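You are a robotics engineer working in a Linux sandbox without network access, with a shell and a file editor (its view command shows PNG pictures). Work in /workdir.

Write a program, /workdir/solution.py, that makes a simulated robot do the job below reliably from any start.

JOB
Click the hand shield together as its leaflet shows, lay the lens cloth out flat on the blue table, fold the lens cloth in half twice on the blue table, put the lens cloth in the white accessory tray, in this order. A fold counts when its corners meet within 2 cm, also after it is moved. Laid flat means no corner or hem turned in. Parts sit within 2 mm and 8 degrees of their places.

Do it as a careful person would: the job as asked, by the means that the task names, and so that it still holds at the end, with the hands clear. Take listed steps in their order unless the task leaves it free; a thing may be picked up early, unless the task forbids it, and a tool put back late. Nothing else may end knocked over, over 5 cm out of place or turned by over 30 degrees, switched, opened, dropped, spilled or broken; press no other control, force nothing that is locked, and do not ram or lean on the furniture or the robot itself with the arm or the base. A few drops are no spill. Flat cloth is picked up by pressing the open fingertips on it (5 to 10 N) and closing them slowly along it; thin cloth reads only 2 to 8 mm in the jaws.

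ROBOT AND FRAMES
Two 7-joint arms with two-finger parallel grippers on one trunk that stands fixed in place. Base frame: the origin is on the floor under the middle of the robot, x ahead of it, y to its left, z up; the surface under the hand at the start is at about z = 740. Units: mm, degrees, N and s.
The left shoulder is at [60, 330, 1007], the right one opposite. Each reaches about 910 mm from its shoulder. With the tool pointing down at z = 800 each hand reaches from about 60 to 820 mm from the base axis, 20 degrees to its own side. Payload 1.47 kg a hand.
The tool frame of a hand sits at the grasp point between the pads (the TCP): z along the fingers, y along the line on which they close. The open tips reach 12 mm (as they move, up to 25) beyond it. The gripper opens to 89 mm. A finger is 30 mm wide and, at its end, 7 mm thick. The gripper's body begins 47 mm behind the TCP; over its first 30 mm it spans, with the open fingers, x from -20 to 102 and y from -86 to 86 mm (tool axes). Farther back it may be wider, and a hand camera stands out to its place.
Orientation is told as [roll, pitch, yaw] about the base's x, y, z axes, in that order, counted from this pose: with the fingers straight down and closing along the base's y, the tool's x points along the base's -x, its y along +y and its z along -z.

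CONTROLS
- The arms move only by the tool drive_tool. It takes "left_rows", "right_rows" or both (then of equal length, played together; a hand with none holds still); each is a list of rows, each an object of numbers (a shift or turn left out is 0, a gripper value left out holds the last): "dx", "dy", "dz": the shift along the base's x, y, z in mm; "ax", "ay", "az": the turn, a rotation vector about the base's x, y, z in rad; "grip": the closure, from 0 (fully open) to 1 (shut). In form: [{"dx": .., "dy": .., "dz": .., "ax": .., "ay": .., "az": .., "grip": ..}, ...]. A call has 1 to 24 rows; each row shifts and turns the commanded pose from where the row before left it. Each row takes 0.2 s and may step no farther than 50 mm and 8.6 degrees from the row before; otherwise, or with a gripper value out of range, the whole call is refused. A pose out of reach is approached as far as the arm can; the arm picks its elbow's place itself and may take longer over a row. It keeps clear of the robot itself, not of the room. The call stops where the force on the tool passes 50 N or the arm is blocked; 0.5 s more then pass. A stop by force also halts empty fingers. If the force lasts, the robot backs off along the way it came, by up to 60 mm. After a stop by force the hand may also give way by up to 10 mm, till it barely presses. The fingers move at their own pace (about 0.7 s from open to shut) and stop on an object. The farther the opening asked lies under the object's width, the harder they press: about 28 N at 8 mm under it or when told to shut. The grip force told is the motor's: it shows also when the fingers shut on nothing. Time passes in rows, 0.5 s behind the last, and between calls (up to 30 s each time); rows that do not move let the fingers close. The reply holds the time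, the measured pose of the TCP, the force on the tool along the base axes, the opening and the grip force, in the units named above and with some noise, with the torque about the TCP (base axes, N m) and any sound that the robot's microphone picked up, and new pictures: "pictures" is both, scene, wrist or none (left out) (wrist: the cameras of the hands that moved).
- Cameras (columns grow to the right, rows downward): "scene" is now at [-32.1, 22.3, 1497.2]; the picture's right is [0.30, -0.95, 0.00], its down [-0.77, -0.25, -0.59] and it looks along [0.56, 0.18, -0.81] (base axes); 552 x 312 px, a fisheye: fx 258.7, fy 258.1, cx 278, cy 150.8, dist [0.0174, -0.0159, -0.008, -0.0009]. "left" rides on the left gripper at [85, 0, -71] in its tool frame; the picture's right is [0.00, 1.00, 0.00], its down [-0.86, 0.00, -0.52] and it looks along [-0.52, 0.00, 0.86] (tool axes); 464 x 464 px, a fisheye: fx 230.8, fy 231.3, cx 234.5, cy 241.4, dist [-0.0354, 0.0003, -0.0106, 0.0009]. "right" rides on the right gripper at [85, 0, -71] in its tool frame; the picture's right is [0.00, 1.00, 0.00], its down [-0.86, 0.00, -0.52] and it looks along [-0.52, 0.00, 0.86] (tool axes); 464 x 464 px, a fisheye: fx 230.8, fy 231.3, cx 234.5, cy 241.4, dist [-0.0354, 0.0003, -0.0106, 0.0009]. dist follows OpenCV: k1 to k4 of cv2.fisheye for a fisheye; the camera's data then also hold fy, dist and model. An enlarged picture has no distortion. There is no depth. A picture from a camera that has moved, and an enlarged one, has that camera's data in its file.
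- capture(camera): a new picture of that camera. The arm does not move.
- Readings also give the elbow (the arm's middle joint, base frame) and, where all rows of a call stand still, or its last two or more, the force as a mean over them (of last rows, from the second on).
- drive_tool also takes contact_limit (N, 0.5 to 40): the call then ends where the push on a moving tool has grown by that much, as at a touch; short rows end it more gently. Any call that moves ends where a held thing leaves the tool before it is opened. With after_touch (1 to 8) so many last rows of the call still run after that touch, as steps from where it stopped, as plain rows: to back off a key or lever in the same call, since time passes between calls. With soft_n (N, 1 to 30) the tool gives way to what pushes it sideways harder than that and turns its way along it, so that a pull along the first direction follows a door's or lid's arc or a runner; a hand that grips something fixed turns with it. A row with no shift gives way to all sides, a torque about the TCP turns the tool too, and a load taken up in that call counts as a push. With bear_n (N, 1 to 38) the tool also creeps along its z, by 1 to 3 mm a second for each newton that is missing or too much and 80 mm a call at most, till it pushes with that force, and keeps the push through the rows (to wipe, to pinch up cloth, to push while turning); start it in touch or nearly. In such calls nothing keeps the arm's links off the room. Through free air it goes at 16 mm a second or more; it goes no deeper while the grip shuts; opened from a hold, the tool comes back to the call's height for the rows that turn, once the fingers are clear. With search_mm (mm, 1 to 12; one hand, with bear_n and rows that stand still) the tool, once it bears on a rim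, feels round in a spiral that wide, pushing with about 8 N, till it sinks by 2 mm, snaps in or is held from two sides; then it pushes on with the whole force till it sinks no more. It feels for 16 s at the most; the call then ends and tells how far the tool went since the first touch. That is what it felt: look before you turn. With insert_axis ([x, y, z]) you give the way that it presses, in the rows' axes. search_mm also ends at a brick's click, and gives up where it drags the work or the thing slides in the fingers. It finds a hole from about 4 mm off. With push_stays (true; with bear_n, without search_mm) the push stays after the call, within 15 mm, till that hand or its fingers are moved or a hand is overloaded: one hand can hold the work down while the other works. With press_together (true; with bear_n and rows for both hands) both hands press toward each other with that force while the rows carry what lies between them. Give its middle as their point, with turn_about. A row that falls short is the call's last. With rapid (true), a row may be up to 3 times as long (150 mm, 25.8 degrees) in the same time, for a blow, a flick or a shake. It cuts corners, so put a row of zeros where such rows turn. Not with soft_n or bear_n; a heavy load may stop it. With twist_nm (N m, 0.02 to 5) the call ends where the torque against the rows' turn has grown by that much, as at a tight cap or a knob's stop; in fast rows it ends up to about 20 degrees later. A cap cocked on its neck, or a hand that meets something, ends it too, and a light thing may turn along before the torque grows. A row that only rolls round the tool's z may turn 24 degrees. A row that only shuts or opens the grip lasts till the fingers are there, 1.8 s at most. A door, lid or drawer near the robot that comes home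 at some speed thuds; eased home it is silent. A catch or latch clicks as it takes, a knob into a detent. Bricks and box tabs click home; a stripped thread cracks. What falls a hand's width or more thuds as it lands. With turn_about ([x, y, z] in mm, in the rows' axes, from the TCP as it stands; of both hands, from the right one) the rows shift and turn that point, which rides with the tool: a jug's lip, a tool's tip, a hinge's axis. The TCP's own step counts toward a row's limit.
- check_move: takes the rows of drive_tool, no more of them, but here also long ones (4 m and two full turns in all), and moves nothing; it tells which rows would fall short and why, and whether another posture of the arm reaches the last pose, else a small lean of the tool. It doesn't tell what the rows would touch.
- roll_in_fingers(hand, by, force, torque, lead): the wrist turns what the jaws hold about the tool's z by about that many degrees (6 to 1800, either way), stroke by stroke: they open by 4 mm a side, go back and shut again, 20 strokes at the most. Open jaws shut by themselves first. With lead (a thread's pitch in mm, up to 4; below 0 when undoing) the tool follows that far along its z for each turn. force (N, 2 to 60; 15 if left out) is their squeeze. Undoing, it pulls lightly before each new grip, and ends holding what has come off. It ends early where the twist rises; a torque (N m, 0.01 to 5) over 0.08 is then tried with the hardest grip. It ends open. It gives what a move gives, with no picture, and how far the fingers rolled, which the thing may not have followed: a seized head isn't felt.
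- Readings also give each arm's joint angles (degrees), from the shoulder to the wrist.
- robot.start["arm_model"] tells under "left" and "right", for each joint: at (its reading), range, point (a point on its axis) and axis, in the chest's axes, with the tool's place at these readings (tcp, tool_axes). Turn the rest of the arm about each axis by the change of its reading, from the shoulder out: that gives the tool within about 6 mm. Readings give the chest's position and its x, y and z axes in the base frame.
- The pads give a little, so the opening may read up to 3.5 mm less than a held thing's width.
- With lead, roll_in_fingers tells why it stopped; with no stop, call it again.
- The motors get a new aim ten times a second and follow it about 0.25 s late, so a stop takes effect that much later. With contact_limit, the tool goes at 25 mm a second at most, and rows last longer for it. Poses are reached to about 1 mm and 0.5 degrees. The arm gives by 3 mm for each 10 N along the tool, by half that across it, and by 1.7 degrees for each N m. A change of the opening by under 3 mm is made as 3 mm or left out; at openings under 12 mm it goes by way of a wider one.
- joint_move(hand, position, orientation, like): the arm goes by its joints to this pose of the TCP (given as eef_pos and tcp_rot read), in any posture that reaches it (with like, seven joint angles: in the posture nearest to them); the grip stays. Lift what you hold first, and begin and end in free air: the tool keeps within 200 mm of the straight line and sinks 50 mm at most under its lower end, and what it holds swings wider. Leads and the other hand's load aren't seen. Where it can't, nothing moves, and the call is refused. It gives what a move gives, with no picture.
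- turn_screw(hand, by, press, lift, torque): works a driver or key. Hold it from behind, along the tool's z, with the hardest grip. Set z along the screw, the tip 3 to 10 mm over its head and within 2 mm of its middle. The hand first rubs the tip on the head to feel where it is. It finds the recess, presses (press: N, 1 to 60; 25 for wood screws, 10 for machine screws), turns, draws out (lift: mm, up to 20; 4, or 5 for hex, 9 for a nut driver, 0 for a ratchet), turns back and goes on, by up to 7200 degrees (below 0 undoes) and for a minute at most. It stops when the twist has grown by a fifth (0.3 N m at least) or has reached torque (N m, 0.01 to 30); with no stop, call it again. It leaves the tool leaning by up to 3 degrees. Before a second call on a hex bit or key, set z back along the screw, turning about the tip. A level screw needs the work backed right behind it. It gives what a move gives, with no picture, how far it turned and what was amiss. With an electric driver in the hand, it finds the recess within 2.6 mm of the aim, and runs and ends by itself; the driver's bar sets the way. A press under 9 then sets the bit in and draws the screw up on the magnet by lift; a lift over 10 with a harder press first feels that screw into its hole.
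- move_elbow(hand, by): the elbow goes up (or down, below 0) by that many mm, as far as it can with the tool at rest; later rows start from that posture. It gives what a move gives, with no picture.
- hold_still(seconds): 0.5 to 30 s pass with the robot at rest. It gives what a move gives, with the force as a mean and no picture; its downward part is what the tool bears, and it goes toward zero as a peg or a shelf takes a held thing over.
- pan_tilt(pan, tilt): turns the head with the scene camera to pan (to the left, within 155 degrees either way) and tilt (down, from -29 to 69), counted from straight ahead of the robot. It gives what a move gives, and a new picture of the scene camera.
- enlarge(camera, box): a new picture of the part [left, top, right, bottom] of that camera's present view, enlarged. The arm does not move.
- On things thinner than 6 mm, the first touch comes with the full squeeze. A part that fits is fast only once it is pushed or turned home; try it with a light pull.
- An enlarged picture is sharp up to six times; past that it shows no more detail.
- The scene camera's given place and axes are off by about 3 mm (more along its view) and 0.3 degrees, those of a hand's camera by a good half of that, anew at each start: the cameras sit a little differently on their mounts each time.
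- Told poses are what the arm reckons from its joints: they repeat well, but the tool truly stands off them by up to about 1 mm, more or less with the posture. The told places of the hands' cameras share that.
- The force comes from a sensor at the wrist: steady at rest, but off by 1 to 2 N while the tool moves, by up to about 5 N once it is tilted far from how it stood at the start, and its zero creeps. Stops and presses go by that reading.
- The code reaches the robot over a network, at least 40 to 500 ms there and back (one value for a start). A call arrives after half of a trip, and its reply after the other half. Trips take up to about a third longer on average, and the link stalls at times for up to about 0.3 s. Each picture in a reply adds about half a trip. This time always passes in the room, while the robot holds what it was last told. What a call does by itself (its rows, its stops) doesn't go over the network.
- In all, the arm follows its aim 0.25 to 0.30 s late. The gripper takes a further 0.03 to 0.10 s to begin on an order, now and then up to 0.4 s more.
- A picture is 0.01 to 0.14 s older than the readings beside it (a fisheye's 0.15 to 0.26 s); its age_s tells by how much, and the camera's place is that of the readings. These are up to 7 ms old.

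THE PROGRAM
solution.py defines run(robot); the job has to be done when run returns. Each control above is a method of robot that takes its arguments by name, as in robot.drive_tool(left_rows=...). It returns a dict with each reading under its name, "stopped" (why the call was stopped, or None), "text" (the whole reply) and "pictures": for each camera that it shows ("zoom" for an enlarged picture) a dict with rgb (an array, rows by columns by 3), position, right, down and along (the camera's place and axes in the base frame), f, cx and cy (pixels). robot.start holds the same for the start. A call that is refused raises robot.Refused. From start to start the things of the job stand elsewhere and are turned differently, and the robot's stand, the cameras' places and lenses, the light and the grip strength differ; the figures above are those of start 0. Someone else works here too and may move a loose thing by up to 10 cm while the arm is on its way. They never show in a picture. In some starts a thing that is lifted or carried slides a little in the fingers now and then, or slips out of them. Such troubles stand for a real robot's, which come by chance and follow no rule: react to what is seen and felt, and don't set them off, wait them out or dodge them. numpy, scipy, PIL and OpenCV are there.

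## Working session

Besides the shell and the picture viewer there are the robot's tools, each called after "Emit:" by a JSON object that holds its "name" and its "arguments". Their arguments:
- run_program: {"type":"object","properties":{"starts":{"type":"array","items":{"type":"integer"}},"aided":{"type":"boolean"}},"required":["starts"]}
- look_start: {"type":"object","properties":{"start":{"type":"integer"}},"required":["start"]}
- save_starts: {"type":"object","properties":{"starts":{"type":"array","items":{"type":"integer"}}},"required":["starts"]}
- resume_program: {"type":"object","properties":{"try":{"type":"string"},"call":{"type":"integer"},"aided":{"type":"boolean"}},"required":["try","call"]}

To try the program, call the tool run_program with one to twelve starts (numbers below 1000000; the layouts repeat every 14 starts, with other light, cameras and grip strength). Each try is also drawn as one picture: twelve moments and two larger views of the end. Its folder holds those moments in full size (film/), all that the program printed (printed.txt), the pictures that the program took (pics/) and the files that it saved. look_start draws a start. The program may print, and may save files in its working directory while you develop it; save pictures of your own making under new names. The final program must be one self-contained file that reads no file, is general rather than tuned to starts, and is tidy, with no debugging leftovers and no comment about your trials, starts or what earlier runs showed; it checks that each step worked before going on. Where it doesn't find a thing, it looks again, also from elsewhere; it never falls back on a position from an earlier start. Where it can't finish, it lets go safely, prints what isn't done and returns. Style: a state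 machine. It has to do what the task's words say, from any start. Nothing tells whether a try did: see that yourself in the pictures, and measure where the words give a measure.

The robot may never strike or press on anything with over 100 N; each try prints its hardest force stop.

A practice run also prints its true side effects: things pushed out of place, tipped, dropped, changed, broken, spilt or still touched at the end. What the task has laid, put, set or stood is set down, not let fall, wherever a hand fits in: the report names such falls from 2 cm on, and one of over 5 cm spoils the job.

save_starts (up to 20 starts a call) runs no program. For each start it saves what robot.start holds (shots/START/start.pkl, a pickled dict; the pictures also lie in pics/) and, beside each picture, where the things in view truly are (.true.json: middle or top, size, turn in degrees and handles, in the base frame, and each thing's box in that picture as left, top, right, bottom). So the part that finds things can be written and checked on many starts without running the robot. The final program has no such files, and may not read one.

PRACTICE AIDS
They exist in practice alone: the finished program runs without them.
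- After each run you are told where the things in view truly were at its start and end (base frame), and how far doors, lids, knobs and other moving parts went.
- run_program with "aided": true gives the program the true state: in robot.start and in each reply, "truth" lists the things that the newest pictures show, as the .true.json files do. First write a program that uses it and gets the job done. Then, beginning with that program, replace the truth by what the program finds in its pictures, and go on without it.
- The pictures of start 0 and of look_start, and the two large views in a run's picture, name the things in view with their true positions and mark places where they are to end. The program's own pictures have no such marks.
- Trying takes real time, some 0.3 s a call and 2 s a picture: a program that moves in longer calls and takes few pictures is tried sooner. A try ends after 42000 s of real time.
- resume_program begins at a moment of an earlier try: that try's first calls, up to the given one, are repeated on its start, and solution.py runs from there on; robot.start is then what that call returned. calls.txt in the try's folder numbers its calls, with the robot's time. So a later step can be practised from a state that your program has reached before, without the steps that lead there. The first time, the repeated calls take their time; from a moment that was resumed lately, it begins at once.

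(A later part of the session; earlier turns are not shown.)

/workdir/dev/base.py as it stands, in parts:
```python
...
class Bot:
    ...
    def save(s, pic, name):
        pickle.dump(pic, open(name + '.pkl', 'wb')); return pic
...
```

```bash
cd /workdir; cat dev/asm.py
```

```text
# ---------------------------------------------------------------- the hand shield

FLIP = np.diag([1.0, -1.0, -1.0])
BOARD = TABLE + 10
SHELL_FLOOR = BOARD + 3
CLEARANCE = BOARD + 48
HOVER = 5.0


class Part:
    """A part of the shield: the height at which it waits, how it lies in the fingers and where it goes."""

    def __init__(self, model, mount, rest, seat, depth, ahead=0.0, play=(1.9, 3.0), snaps=False):
        self.model, self.mount, self.rest, self.play, self.snaps = model, mount, rest, play, snaps
        self.width = model.size[1] - 0.3
        self.seat = Pose([-ahead, 0, seat])
        self.hold = Pose([-ahead, 0, depth], FLIP)
        self.rim = mount.size[2] + 0.2 - seat


PARTS = (Part(CLEAR, HOLDER, BOARD + 8, 5.5, 20.5),
         Part(FILTER, HOLDER, BOARD + 8, 8.5, 20.5),
         Part(CLEAR, HOLDER, BOARD + 8, 11.5, 20.5),
         Part(RETAINER, HOLDER, BOARD, 15, 27.8, play=(2.8, 4.0), snaps=True),
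         Part(GRIP, SOCKET, BOARD, 0, 47, ahead=35, play=(8.0, 8.0), snaps=True))


def raised(pose, by):
    return Pose(pose.origin + by * UP, pose.axes)


def is_green(pic, pose):
    r, g, b = np.median(colours(pic, square(pose.origin, 12, pose.origin[2])), axis=1)
    return g > 1.25 * max(r, b)


def handy(arm, hands, bias=0.0):
    """Of several poses of the tool, the one for which the wrist turns least."""
    return min(hands, key=lambda hand: abs(wrap(hand.yaw - bearing(hand.origin - arm.model.shoulder) - bias)))


class Shield:
    """Finding the shield's parts and putting them in."""

    def __init__(self, rig):
        self.rig, self.todo = rig, list(PARTS)
        self.middle = self.spot_shell()
        self.arm, self.helper = (rig.left, rig.right) if self.middle[1] > 110 else (rig.right, rig.left)
        self.mounts, self.overview, self.emptied, self.surveys, self.misses = {}, None, [], 0, 0
        self.found = self.held = None
        self.homes, self.tare, self.seated = {}, 0.0, False

    @property
    def part(self):
        return self.todo[0]

    @property
    def place(self):
        """Where the present part belongs."""
        return self.mounts[self.part.mount] @ self.part.seat

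    @property
    def rest(self):
        """The height at which the present part waits, as this arm reckons heights."""
        return self.part.rest + self.mounts[HOLDER].origin[2] - SHELL_FLOOR

    @property
    def outline(self):
        """The corners of the shell."""
        return self.mounts[SOCKET](SHELL.blocks[0] + [54, 0, 0])

    @property
    def holding(self):
        return self.held is not None and self.arm.holds(self.part.width)

    def spot_shell(self):
        """The middle of the red shell, as the head sees it."""
        for pan in (None, 15, -15, 40):
            if pan is not None:
                for arm in self.rig.arms:
                    arm.park()
                self.rig.robot.pan_tilt(pan=pan, tilt=54)
            plan = Plan(self.rig.capture("scene"), (600, 100), (300, 550), BOARD + 15, 4.0)
            shell = biggest(ndimage.binary_opening(red(plan.rgb) & plan.seen, iterations=2))
            if shell.sum() * plan.step ** 2 > 38000:
                return np.array([plan.x[shell].mean(), plan.y[shell].mean()])
        raise Trouble("the shield's shell is not in sight")

    def survey(self):
        """Look over the board from high up, each time from another place, and find the holder and the socket."""
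        offset = ((-50, -85), (-90, -20), (-60, -170), (-130, -90))[self.surveys % 4]
        self.surveys += 1
        axes = tool(180, 8, 0)
        self.arm.travel(at(self.middle + offset, TABLE + 370) - axes @ CAMERA_IN_TOOL, axes, 70)
        self.overview, self.emptied = self.arm.look(), []
        plan = Plan(self.overview, self.middle, 280, SHELL_FLOOR + SHELL.size[2], 2.0)
        shell = biggest(ndimage.binary_opening(red(plan.rgb), iterations=2))
        if shell.sum() * plan.step ** 2 < 25000:
            self.middle = self.spot_shell()
            raise Trouble("the shield's shell is not where it was")
        corners = oblong(plan, shell)
        self.middle = corners.mean(0)
        yaw = bearing(max(np.diff(corners[:3], axis=0), key=length))
        floor = self.mounts[HOLDER].origin[2] if self.mounts else SHELL_FLOOR
        options = []
        for ahead in (yaw, yaw + 180):
            pose, _ = SHELL.fit(self.overview, level(self.middle, floor, ahead), reaches=(12, 6, 4, 3), front=245)
            options.append({HOLDER: pose.nudged([46, 0, 0, 0, 0, -90 * self.arm.side]), SOCKET: pose.nudged([-54, 0, 0, 0, 0, 0])})
        self.mounts = max(options, key=lambda mounts: sum(model.fit(self.overview, pose, (0, 1), (6, 4, 3))[1]
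                                                          for model, pose in mounts.items()))

    def look_down(self, target, yaw):
        """A picture from 160 mm straight over a point, with the camera toward a bearing."""
        axes = tool(yaw + 180)
        self.arm.travel(target + 160 * UP - axes @ CAMERA_IN_TOOL, axes)
        return self.arm.look()

    def move_mounts(self, model, pose):
        change = pose @ self.mounts[model].inverse()
        self.mounts = {key: change @ mount for key, mount in self.mounts.items()}

    def measure(self, model):
        """Measure the holder or the socket from above, if enough of its rim shows: the picture and that share."""
        guess = self.mounts[model]
        pic = self.look_down(guess(model.size * UP), guess.yaw)
        pose, rim = model.fit(pic, guess, (0, 1) if model is SOCKET else (0, 1, 5) if self.part.snaps else (0, 1, 2, 5))
        if rim > 0.8 and abs(pose.origin[2] - SHELL_FLOOR) < 6:
            self.move_mounts(model, pose)
        return pic, rim

    def candidates(self):
        """Where the overview may show the present part. The first glass may lie on the holder, and then comes first."""
        part, model = self.part, self.part.model
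        plan = Plan(self.overview, self.middle + [-40, -70], 340, self.rest + model.size[2], 2.0)
        allowed = plan.x > self.middle[0] - 330
        for place in self.emptied:
            allowed &= np.hypot(plan.x - place[0], plan.y - place[1]) > 25
        ranked = []
        for guess in model.guesses(plan, allowed, 4):
            pose, share = model.locate(self.overview, guess)
            mistaken = part in PARTS[:3] and is_green(self.overview, pose) != (model is FILTER)
            if share > 0.6 and (not mistaken or length(pose.origin - self.place.origin) < 45):
                middle = on_plane(self.overview, project(self.overview, pose(model.size * UP / 2)), self.rest + model.size[2] / 2)
                distance = length(middle - self.place.origin) * {PARTS[0]: 1, PARTS[2]: -1}.get(part, 0)
                ranked.append((distance / 1500 - share, Pose(pose.origin + middle - pose(model.size * UP / 2), pose.axes)))
        return [pose for _, pose in sorted(ranked, key=lambda item: item[0])]

    def find(self):
        """Look at the candidates from nearby, and measure the one that is the part."""
        part, model = self.part, self.part.model
        if part.mount is SOCKET:
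            self.measure(SOCKET)
        for pose in self.candidates():
            centre = pose(model.size * UP / 2)
            hand = self.grasp(level(centre, self.rest, pose.yaw) if model is not GRIP else pose)
            if max(arm.model.ease(hand) for arm in self.rig.arms) < 0:
                continue
            guesses = [level(centre, self.rest, pose.yaw)]
            if model is not GRIP and length(centre - self.place.origin) < 70:
                rim = self.place.origin[2] + part.rim
                guesses.append(level(on_plane(self.overview, project(self.overview, centre), rim + model.size[2] / 2), rim, pose.yaw))
            aside = at(30 * heading(130 * self.misses), 0) * (self.misses > 0)  # seen from elsewhere, a glare lies elsewhere
            pic = self.look_down(centre + aside + ([-60, 0, 10] if model is GRIP else 0), hand.yaw)
            self.found, share = model.locate(pic, *guesses)
            if share > 0.65 and self.is_part(pic, self.found):
                self.misses = 0
                return
        self.misses += 1
        raise Trouble(f"the {model.name} is not in sight")

    def is_part(self, pic, pose):
        """Tell by colour what the outline leaves open: a clear glass has a blue border, and the grip is grey all over."""
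        model = self.part.model
        if model is GRIP:
            shade = np.median(colours(pic, pose([[x, 0, 30] for x in range(-45, 46, 10)])), axis=1)
            return shade.max() < min(1.25 * shade.min() + 4, 150)
        if model is CLEAR:
            edges = model.edges(pic, pose)
            r, g, b = colours(pic, pose(edges[:, 0] - 1.5 * edges[:, 2]))
            return np.percentile((b - np.maximum(r, 0.8 * g)) / (b + 20), 35) > 0.05
        return model is not FILTER or is_green(pic, pose)

    def grasp(self, pose):
        """The tool's pose for taking the part where it lies."""
        turns = (0,) if self.part.model is GRIP and pose.tilt < 45 else (0, 180)
        hands = [pose.nudged([0, 0, 0, 0, 0, yaw]) @ self.part.hold.inverse() for yaw in turns]
        return handy(self.arm, hands, -35 * self.arm.side)

    def take(self, arm, hand, width):
        """Go down over a thing with the tool at this pose and shut the fingers on it."""
        along = hand.axes[:, 2]
        over = hand.origin - 45 * along
        arm.travel(at(over, max(over[2], CLEARANCE + 25)), hand.axes, width + 21)
        self.tare = arm.force[2]
        if arm.feel(hand.origin):
            if length(arm.position - hand.origin) > 9:
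                raise Trouble("the fingers came down on something")
            arm.move(arm.aim - 3.5 * along)
        elif not self.part.snaps:
            arm.drive(STILL)
            arm.home_in(hand)
        arm.drive(STILL[:1] + arm.rows(opening=width - (12 if self.part.snaps else 5)))
        if not arm.holds(width):
            raise Trouble(f"the {self.part.model.name} is not in the fingers")

    def pick(self):
        """Take the part; tells whether it is already over its seat."""
        hand = self.grasp(self.found)
        self.homes.setdefault(self.arm, hand)
        self.seated = False
        self.take(self.arm, hand, self.part.width)
        self.held = self.part.hold
        self.emptied.append(self.found.origin)
        return self.part.snaps and length(self.found.origin - self.place.origin) < 4

    def carry(self, arm, hand):
        """Lift what is held over the shell's walls and bring it above a pose of the tool."""
        height = CLEARANCE + max(self.part.hold.origin[2], 23)
        ways = self.mounts[SOCKET].inverse()([arm.aim, hand.origin])
        if self.part.model is GRIP and ways[:, 0].max() < 10 and np.abs(ways[:, 1]).max() < 60:
            height -= 22  # it passes through the shell's open end
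        arm.move(at(arm.aim, max(height, arm.aim[2])), speed=160)
        arm.travel(at(hand.origin, height), hand.axes)

    def put_back(self, arm):
        """Set down what an arm holds where that came from."""
        hand = self.homes[arm]
        self.carry(arm, hand)
        arm.move(hand.origin + 20 * UP)
        arm.feel(hand.origin - 14 * UP, 2.5)
        self.let_go(arm)

    def let_go(self, arm):
        self.held = None
        arm.drive(arm.rows(opening=arm.opening + 12) + arm.rows(arm.aim - 65 * arm.aim_axes[:, 2]))

    def stand_up(self):
        """The helper lifts the fallen grip by one end and hands it over, to be set down on its foot."""
        arm, helper, lying = self.arm, self.helper, self.found
        side_up = np.sign(lying.axes[2, 1])
        ends = [Pose([x, 13 * side_up, 21], frame(np.array([0, -side_up, 0]), UP * np.sign(x) * side_up)) for x in (-26, 35)]
        lying = Pose(lying([0, 0, 21]), turn(UP, lying.yaw) @ turn([1, 0, 0], 90 * side_up)).nudged([0, 0, -21, 0, 0, 0])
        hand = handy(helper, [lying @ end for end in ends])
        giving = lying.inverse() @ hand
        taking = Pose([-35, 0, 47], FLIP if giving.origin[0] < 0 else DOWN).inverse()
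        meetings = [level([430, 40 * arm.side], TABLE + 200, yaw + 90 * (1 + arm.side * side_up))
                    .nudged([0, 0, 0, 45 * side_up, 0, 0]) for yaw in (-25, 25)]
        meeting = max(meetings, key=lambda grip: min(helper.model.ease(grip @ giving), arm.model.ease(grip @ taking)))
        front = self.mounts[SOCKET].nudged([-116, 0, BOARD - SHELL_FLOOR, 0, 0, 0])
        self.homes = {helper: hand, arm: handy(arm, [front.nudged([0, 0, 0, 0, 0, yaw]) @ taking for yaw in (90, -90)])}
        arm.park()
        self.take(helper, hand, GRIP.size[2] + 2.5)
        helper.move(helper.aim + 90 * UP)
        giving = meeting @ giving
        helper.travel(giving.origin, giving.axes)
        self.take(arm, meeting @ taking, self.part.width)
        helper.drive(helper.rows(opening=72) + helper.rows(helper.aim - 90 * giving.axes[:, 2]))
        helper.park()
        self.put_back(arm)

    def size_up(self):
        """Bring the part over the shell's floor and see how it lies in the fingers; tells whether that will do."""
        arm, part = self.arm, self.part
        self.carry(arm, Pose(self.mounts[SOCKET]([-part.seat.origin[0], 0, 0]), (self.place @ part.hold.inverse()).axes))
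        guess = arm.pose @ part.hold
        pic = arm.look(guess(block((15 if part.model is GRIP else -65, 68), (-36, 36), (-5, 15))))
        if part.model is GRIP:
            pose, share = GRIP.fit(pic, guess, (0, 1, 2), (10, 6, 3, 1.5, 1), front=8)
        else:
            pose, share = part.model.fit(pic, guess, (0, 1, 2, 4), (8, 4, 2, 1.5, 1))
        if share < 0.35:
            return False
        self.held = arm.pose.inverse() @ pose
        slide = part.hold.inverse() @ self.held
        return abs(slide.origin[0]) < part.play[0] and abs(slide.origin[2]) < part.play[1] and slide.tilt < 3

    def line_up(self):
        """Hold the part just over the rim and compare its front end with the mount's in one picture."""
        arm, part = self.arm, self.part
        hover = raised(self.place @ self.held.inverse(), part.rim + HOVER)
        arm.drive(arm.rows(at(hover.origin, arm.aim[2]), hover.axes) + STILL[:1] + arm.rows(hover.origin + 10 * UP))
        if arm.feel(hover.origin):
            raise Trouble(f"the {part.model.name} touched before the rim")
        arm.drive(STILL)
        mount, size = self.mounts[part.mount], part.mount.size
        pic = arm.look(mount(block((size[0] / 2 - 30, size[0] / 2 + 12), (-size[1] / 2 - 9, size[1] / 2 + 9), (0, size[2]))))
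        mount, share = part.mount.fit(pic, mount, (0, 1), (4, 2, 1, 0.7), front=10)
        if share < 0.5:
            raise Trouble(f"the {part.mount.name} is not where it was")
        self.move_mounts(part.mount, mount)
        pose, share = part.model.fit(pic, arm.pose @ self.held, (0,), (1.6, 1, 0.7), front=1)
        if share > 0.5:
            self.held = arm.pose.inverse() @ pose
        if not part.snaps:  # the fingers have as little play in the holder's gaps as the glass has: share it
            self.held = self.held.nudged([-(part.hold.inverse() @ self.held).origin[0] / 2, 0, 0, 0, 0, 0])

    def enter(self):
        """Dip the near side or corner below the rim, slide it against the wall, which centres the light shell, and level."""
        arm, part, place = self.arm, self.part, self.place
        inside = part.mount.size[:2] - 7
        low = np.sign((arm.model.shoulder - place.origin) @ place.axes)[:2] * [part.snaps, 1]
        corner = Pose(at(low * inside / 2, 0) - at(part.seat.origin, 0))
        slope = np.degrees(5 * low / inside)

        def rows(aside, tilt, speed, height=-3.5):
            moved = place.nudged([aside * low[0], aside * low[1], part.rim + height, 0, 0, 0])
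            hand = moved @ corner.nudged([0, 0, 0, -tilt * slope[1], tilt * slope[0], 0]) @ corner.inverse() @ self.held.inverse()
            return arm.rows(hand.origin, hand.axes, speed=speed) + STILL[:1]

        free = arm.force, arm.torque
        arm.drive(rows(-1.5, 1, 20, HOVER) + rows(-1.5, 1, 20) + STILL[:1])
        self.ease_in(*free)
        arm.drive(rows(1.5, 1, 8) + rows(1.2, 0, 6) + STILL[:1])
        self.ease_in(*free)

    def ease_in(self, free_force, free_torque):
        """While an end of the part or a finger bears on the rim, slide lightly away from there and push on."""
        arm, axes = self.arm, self.place.axes
        slides = [1.0, 1.0, 1.4, 1.4, 1.8, 1.8]
        while arm.force[2] - free_force[2] > 2 and self.part.model is not RETAINER:
            if not slides:
                raise Trouble(f"the {self.part.model.name} does not go in")
            force = arm.force - free_force
            torque = arm.torque - free_torque + np.cross(self.held.origin[2] * UP, force)
            slide, relief = slides.pop() * np.sign(torque @ axes[:, 1]), 0.6 * (force[2] - 1) * UP
            arm.drive(arm.rows(arm.aim + relief) + STILL[:1] + arm.rows(arm.aim + slide * axes[:, 0], speed=4) + STILL[:1]
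                      + arm.rows(arm.aim - relief, speed=20) + STILL)
            self.held = self.held.nudged([-slide, 0, 0, 0, 0, 0])

    def seat(self):
        """Lower the part to its seat, and press it home if it is one that snaps in."""
        arm, part = self.arm, self.part
        depth = (self.place @ self.held.inverse()).origin[2]
        for limit in (3.0, 9.0):
            arm.feel(arm.aim - (arm.position[2] - depth + 3) * UP, limit)
            if arm.position[2] < depth + 4.5:
                break
        else:
            raise Trouble(f"the {part.model.name} jams")
        self.seated = not part.snaps or self.press()
        if not self.seated:
            raise Trouble(f"the {part.model.name} does not snap in")
        self.let_go(arm)

    def press(self):
        """Push harder step by step until it snaps; failing that sound, try whether a light pull lifts the shell."""
        arm = self.arm
        start, top = arm.position, arm.position[2]
        push = 0.35 * unit(at(arm.model.shoulder - start, 0)) - UP  # the arm gives outward under load
        for force in (20, 29, 35, 40, 43):
            step = 0.62 * (force - arm.force[2]) * push + 0.15 * at(arm.force, 0)
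            arm.drive(arm.rows(arm.aim + step, speed=30) + STILL)
            if self.rig.snapped or arm.position[2] < top - 5:
                break
        start = at(start, arm.position[2])
        arm.drive(arm.rows(start, speed=40) + STILL[:1])
        if self.rig.snapped:
            return True
        arm.drive(arm.rows(start + 6 * UP, speed=20) + 2 * STILL)
        hangs = arm.force[2] < self.tare - 1.7
        arm.feel(start, 2.5)
        return hangs

    def bed_in(self):
        """Feel whether a glass that slipped over the holder lies on its seat, and rub it round lightly if the rim has caught it."""
        arm = self.arm
        for radius in (7, 8, 9, 0):
            hand = self.place @ Pose([0, 0, self.part.model.size[2] + 25], FLIP)
            arm.travel(hand.origin + 22 * UP, hand.axes, 20)
            arm.feel(hand.origin - 3 * UP, 2.5)
            caught = arm.position[2] > hand.origin[2] + 2.8
            if caught and radius:
                spiral = [arm.aim + at(radius * min(k / 36, (48 - k) / 12) * heading(40 * k), 0) for k in range(1, 49)]
                arm.drive([row for point in spiral for row in arm.rows(point, count=1)], bear_n=3)
            arm.move(arm.aim + 45 * UP)
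            if not caught:
                return True
            self.measure(HOLDER)
        return False

    def sits(self):
        """Whether the present part is in its place: a glass leaves the rim free, the others have snapped in."""
        model = self.part.model
        pic, rim = self.measure(HOLDER)
        if not self.part.snaps:
            return rim > 0.88 and self.is_part(pic, self.place) and (self.seated or self.bed_in())
        if not (self.seated or self.rig.snapped):
            return False
        if model is GRIP:
            pic = self.look_down(self.place([0, 55, 30]), self.place.yaw)
        pose, share = model.fit(pic, self.place, reaches=(7, 4, 1.8))
        error = self.place.inverse() @ pose
        if share < 0.35 or length(error.origin) > 8 or abs(error.yaw) > 5:
            return self.rig.snapped
        self.move_mounts(self.part.mount, pose @ self.part.seat.inverse())
        return True

    def check(self):
        """Tick the present part off if it sits."""
        done = self.sits()
        if done:
            self.todo.pop(0)
            self.homes, self.seated, self.rig.snapped = {}, False, False
        return done
```

```bash
cd /workdir; cat runs/072_start207/printed.txt | head -80; sed -n 1,100p runs/072_start207/calls.txt | cut -c1-200
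```

```text
LINE_UP: stopped in row 1 (right hand): the held thing left the tool; the commanded pose is now the measured one
LINE_UP: the dark green filter glass does not go in
LINE_UP: the dark green filter glass does not go in
LINE_UP: the window holder is not where it was
LINE_UP: the dark green filter glass does not go in
LINE_UP: stopped in row 5 (right hand): the held thing left the tool; the commanded pose is now the measured one
LINE_UP: the dark green filter glass does not go in
LINE_UP: the dark green filter glass does not go in
LINE_UP: the dark green filter glass does not go in
CLEAR_HANDS: stopped in row 1 (right hand): the held thing left the tool; the commanded pose is now the measured one
LINE_UP: the dark green filter glass does not go in
LINE_UP: the dark green filter glass does not go in
LINE_UP: the part has slid in the fingers
CLEAR_HANDS: stopped in row 1 (right hand): the held thing left the tool; the commanded pose is now the measured one
LINE_UP: the dark green filter glass does not go in
LINE_UP: the dark green filter glass does not go in
LINE_UP: the dark green filter glass does not go in
CLEAR_HANDS: stopped in row 4 (right hand): the held thing left the tool; the commanded pose is now the measured one
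LINE_UP: the dark green filter glass does not go in
LINE_UP: the part has slid in the fingers
LINE_UP: stopped in row 2 (right hand): the held thing left the tool; the commanded pose is now the measured one
LINE_UP: the dark green filter glass does not go in
LINE_UP: the window holder is not where it was
Not done: put in the dark green filter glass; put in the clear cover glass; put in the yellow retainer; put in the black grip; lay the lens cloth out flat; fold it in half; fold it in half again; put it in the tray
1 0.2 s capture
2 0.6 s enlarge
3 1.0 s enlarge
4 1.7 s capture
5 2.1 s enlarge
6 2.5 s enlarge
7 3.3 s capture
8 9.1 s drive_tool
9 14.7 s drive_tool
10 15.0 s capture
11 18.8 s drive_tool
12 19.1 s capture
13 22.4 s drive_tool
14 22.7 s capture
15 24.6 s drive_tool
16 27.2 s drive_tool
17 28.4 s drive_tool
18 29.9 s drive_tool
19 31.8 s drive_tool
20 33.2 s drive_tool
21 35.4 s drive_tool
22 35.6 s enlarge
23 37.8 s drive_tool
24 38.5 s drive_tool
25 40.1 s drive_tool
26 41.6 s drive_tool
27 45.0 s drive_tool
28 45.2 s capture
29 49.0 s drive_tool
30 49.3 s capture
31 51.3 s drive_tool
32 53.0 s drive_tool
33 58.7 s drive_tool
34 64.2 s drive_tool
35 66.0 s drive_tool
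36 68.5 s drive_tool
37 68.7 s capture
38 70.8 s drive_tool
39 72.6 s drive_tool
40 78.2 s drive_tool
41 83.8 s drive_tool
42 84.9 s drive_tool
43 86.5 s drive_tool
44 86.9 s capture
45 88.9 s drive_tool
46 90.8 s drive_tool
47 96.5 s drive_tool
48 102.0 s drive_tool
49 103.9 s drive_tool
50 106.3 s drive_tool
51 106.5 s capture
52 108.6 s drive_tool
53 110.5 s drive_tool
54 112.3 s drive_tool
55 116.9 s drive_tool
56 117.1 s capture
57 118.9 s drive_tool
58 121.5 s drive_tool
59 122.7 s drive_tool
60 124.9 s drive_tool
61 126.1 s drive_tool
62 128.3 s drive_tool
63 128.6 s enlarge
64 130.7 s drive_tool
65 131.9 s drive_tool
66 133.1 s drive_tool
67 133.4 s enlarge
68 135.8 s drive_tool
69 138.4 s drive_tool
70 141.0 s drive_tool
71 143.4 s drive_tool
72 145.8 s drive_tool
73 148.2 s drive_tool
74 150.8 s drive_tool
75 152.6 s drive_tool
76 154.4 s drive_tool
77 154.7 s enlarge
78 156.8 s drive_tool
79 158.0 s drive_tool
80 159.2 s drive_tool
81 159.4 s enlarge
82 161.8 s drive_tool
83 164.4 s drive_tool
84 167.1 s drive_tool
85 169.5 s drive_tool
86 171.9 s drive_tool
87 174.3 s drive_tool
88 176.8 s drive_tool
89 178.0 s drive_tool
90 180.0 s drive_tool
91 180.2 s enlarge
92 182.2 s drive_tool
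93 183.4 s drive_tool
94 184.6 s drive_tool
95 184.9 s enlarge
96 186.1 s drive_tool
97 188.4 s drive_tool
98 189.4 s drive_tool
99 191.4 s drive_tool
100 193.1 s drive_tool
```

```bash
cd /workdir; python3 -c "
from PIL import Image
fs=['034_right','037_right','046_right','056_right','066_right','073_right']
ims=[Image.open(f'runs/072_start207/pics/{f}.png').convert('RGB').crop((112,90,352,330)).resize((600,600),Image.LANCZOS) for f in fs]
W=Image.new('RGB',(1800,1200))
for i,m in enumerate(ims): W.paste(m,((i%3)*600,(i//3)*600))
W.save('/tmp/m207.png')
ims=[Image.open(f'runs/072_start207/pics/{f}.png').convert('RGB') for f in ['027_zoom','081_zoom','086_zoom','103_zoom']]
print([m.size for m in ims])
W=Image.new('RGB',(1600,1400))
for i,m in enumerate(ims):
    m.thumbnail((800,700)); W.paste(m,((i%2)*800,(i//2)*700))
W.save('/tmp/z207.png')
"; cat dev/top.py
```

```text
[(464, 464), (464, 464), (464, 464), (464, 464)]
# ---------------------------------------------------------------- the job

SHIELD_STATES = "PREPARE SURVEY_BOARD FIND_PART STAND_GRIP_UP PICK_PART LINE_UP SEAT_PART CHECK_PART CLEAR_HANDS".split()
CLOTH_STATES = """JUDGE_CLOTH SPREAD_CLOTH LAY_BACK TURN_CLOTH SLIDE_CLOTH FOLD_ONCE SHIFT_CLOTH TAKE_STRIP FOLD_AGAIN
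                  FETCH_TRAY TAKE_QUARTERS STOW_CLOTH FREE_CLOTH""".split()
State = Enum("State", SHIELD_STATES + ["MAKE_ROOM"] + CLOTH_STATES + ["RETURN_TRAY", "WITHDRAW", "DONE"])
CLOTH_STEPS = ("lay the lens cloth out flat", "fold it in half", "fold it in half again", "put it in the tray")
REMEDIES = (State.LAY_BACK, State.TURN_CLOTH)  # for a cloth that is spread out but not yet flat
UNMEASURABLE = (ValueError, IndexError, cv2.error)  # raised where a picture shows nothing to measure
PATIENCE = 5000.0  # s, after which no new attempt at the cloth is begun


class Job:
    """The state machine. Each state is the method of its name, which gives the next state or raises a Trouble."""

    def __init__(self, robot):
        self.rig = Rig(robot)
        self.shield = self.tray = self.cloth = None
        self.troubles = Counter()
        self.tries = self.rounds = self.slides = self.cloth_steps = 0
        self.remedies, self.loose_corners = iter(REMEDIES), None

    def run(self):
        state = State.PREPARE
        while state is not State.DONE:
            try:
                state = getattr(self, state.name.lower())()
            except (Trouble, self.rig.robot.Refused, *UNMEASURABLE) as trouble:
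                print(f"{state.name}: {trouble}")
                self.troubles[state] += 1
                state = self.recover(state)
        undone = self.undone()
        print("Not done: " + "; ".join(undone) if undone else "The job is done.")

    def recover(self, state):
        """The state that follows a trouble."""
        if state.name in SHIELD_STATES:
            if self.troubles.total() > 30:
                return State.WITHDRAW
            if state is State.PREPARE:
                return state
            again = state in (State.LINE_UP, State.SEAT_PART) and self.shield.holding and not self.rig.snapped
            return State.LINE_UP if again and self.tries < 3 else State.CLEAR_HANDS
        if state.name in CLOTH_STATES:
            lost = max(self.troubles[State.JUDGE_CLOTH], self.troubles[State.FREE_CLOTH]) > 5
            return State.RETURN_TRAY if lost else State.FREE_CLOTH
        if self.troubles[state] < 3:
            return state
        return {State.MAKE_ROOM: State.RETURN_TRAY, State.RETURN_TRAY: State.WITHDRAW, State.WITHDRAW: State.DONE}[state]

    def undone(self):
        steps = [f"put in the {part.model.name}" for part in (self.shield.todo if self.shield else PARTS)]
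        steps += CLOTH_STEPS[self.cloth_steps:]
        if self.tray and self.tray.home and not self.tray.stands_at(self.tray.home):
            steps.append("put the tray back")
        return steps

    # ---- the hand shield

    def prepare(self):
        for arm in self.rig.arms:
            calibrate(arm)
        self.shield = Shield(self.rig)
        self.shield.helper.park()
        return State.SURVEY_BOARD

    def survey_board(self):
        if self.troubles.total() >= 22:
            return State.WITHDRAW
        self.shield.survey()
        self.shield.check()
        return self.next_part()

    def next_part(self):
        return State.FIND_PART if self.shield.todo else State.MAKE_ROOM

    def find_part(self):
        self.shield.find()
        return State.STAND_GRIP_UP if self.shield.part.model is GRIP and self.shield.found.tilt > 45 else State.PICK_PART

    def stand_grip_up(self):
        self.shield.stand_up()
        return State.SURVEY_BOARD

    def pick_part(self):
        self.tries = 0
        return State.SEAT_PART if self.shield.pick() else State.LINE_UP

    def line_up(self):
        tries, self.tries = self.tries, 3
        if not self.shield.size_up():
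            raise Trouble("the part has slid in the fingers")
        self.shield.line_up()
        self.tries = tries + 1
        self.shield.enter()
        return State.SEAT_PART

    def seat_part(self):
        self.shield.seat()
        return State.CHECK_PART

    def check_part(self):
        if not self.shield.check():
            raise Trouble("the part does not sit in its place")
        return self.next_part()

    def clear_hands(self):
        shield = self.shield
        for arm in (shield.arm, shield.helper):
            if arm.loaded and not self.rig.snapped and not (arm is shield.arm and shield.helper.loaded):
                shield.put_back(arm)
            elif arm.position[2] < 1000:
                shield.let_go(arm)
            if arm is shield.helper or shield.helper.loaded:
                arm.park()
        return State.SURVEY_BOARD

    # ---- the lens cloth

    def make_room(self):
        rig = self.rig
        rig.right.park()
        if self.cloth is None:
            zone = Zone(rig.left, self.shield.outline)
            self.tray = Tray(rig, zone)
            self.cloth = Cloth(rig, zone, self.tray)
        self.tray.slide_to(self.tray.aside)
        return State.JUDGE_CLOTH

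    def judge_cloth(self):
        """Look at the cloth and choose what brings it nearer to lying flat."""
        cloth, self.cloth_steps = self.cloth, 0
        if self.rig.last["t"] > PATIENCE:
            return State.RETURN_TRAY
        cloth.survey()
        self.troubles[State.JUDGE_CLOTH] = self.troubles[State.FREE_CLOTH] = 0
        if cloth.spread_out and not cloth.placed and self.slides < 4:
            return State.SLIDE_CLOTH
        self.slides = 0
        if cloth.flat:
            self.cloth_steps = 1
            return State.FOLD_ONCE
        return next(self.remedies, State.SPREAD_CLOTH) if cloth.spread_out else State.SPREAD_CLOTH

    def spread_cloth(self):
        toward, self.loose_corners = self.loose_corners, None
        self.rounds, self.remedies = self.rounds + 1, iter(REMEDIES)
        self.cloth.trail(self.rounds % 2 == 0, toward)
        self.cloth.take_tail()
        self.cloth.take_next_corner()
        self.cloth.spread()
        return State.JUDGE_CLOTH

    def lay_back(self):
        self.cloth.lay_back()
        return State.JUDGE_CLOTH

    def turn_cloth(self):
        self.cloth.turn_round()
        return State.JUDGE_CLOTH

    def slide_cloth(self):
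        self.slides += 1
        self.cloth.slide(firmly=self.slides > 1)
        return State.JUDGE_CLOTH

    def fold_once(self):
        cloth, self.remedies = self.cloth, iter(REMEDIES)
        cloth.fold_once()
        self.loose_corners = 135
        cloth.survey()
        if not cloth.halved:
            raise Trouble("the halves do not lie on each other")
        cloth.depth = max(measures(cloth.corners)[0], SIDE - 3)
        self.cloth_steps, self.tries = 2, 0
        return State.SHIFT_CLOTH

    def judge_folded(self):
        """Look at the folded cloth, and choose what comes next."""
        cloth, twice = self.cloth, self.cloth_steps == 3
        self.tries += 1
        cloth.survey()
        if not (cloth.quartered if twice else cloth.halved) or self.tries > 7:
            raise Trouble("the folded cloth is not fit to be taken")
        if not cloth.juts_out:
            return State.SHIFT_CLOTH
        return State.TAKE_QUARTERS if twice else State.TAKE_STRIP

    def shift_cloth(self):
        self.cloth.shift()
        return self.judge_folded()

    def take_strip(self):
        arms = self.rig.arms
        self.cloth.take_end(arms, BITE)
        if all(1.2 < arm.opening < 6 for arm in arms):
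            return State.FOLD_AGAIN
        slip_off(arms)
        self.cloth.clear_right()
        return self.judge_folded()

    def fold_again(self):
        cloth = self.cloth
        cloth.fold_again()
        cloth.survey()
        if not (cloth.quartered and cloth.corners_meet(in_tray=False)):
            raise Trouble("the quarters do not lie on each other")
        cloth.depth = measures(cloth.corners)[0]
        self.cloth_steps, self.tries = 3, 0
        return State.FETCH_TRAY

    def fetch_tray(self):
        self.tray.slide_to(self.tray.at_hand)
        return self.judge_folded()

    def take_quarters(self):
        left = self.rig.left
        self.cloth.take_end([left], 24)
        if 2.3 < left.opening < 9:
            return State.STOW_CLOTH
        slip_off([left])
        return self.judge_folded()

    def stow_cloth(self):
        cloth, self.loose_corners = self.cloth, 45
        cloth.stow()
        if not (cloth.stowed and cloth.corners_meet(in_tray=True)):
            raise Trouble("the cloth does not lie folded in the tray")
        self.cloth_steps = 4
        return State.RETURN_TRAY

    def free_cloth(self):
        self.cloth.set_down()
        return State.JUDGE_CLOTH if self.tray.stands_at(self.tray.aside) else State.MAKE_ROOM

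    def return_tray(self):
        if self.tray and self.tray.home:
            self.tray.slide_to(self.tray.home)
        return State.WITHDRAW

    def withdraw(self):
        for arm in self.rig.arms:
            if arm.position[2] < TABLE + 120:
                arm.drive(arm.rows(opening=min(arm.opening + 12, 88)) + arm.rows(arm.aim + 90 * UP))
            arm.park()
        return State.DONE


def run(robot):
    Job(robot).run()
```

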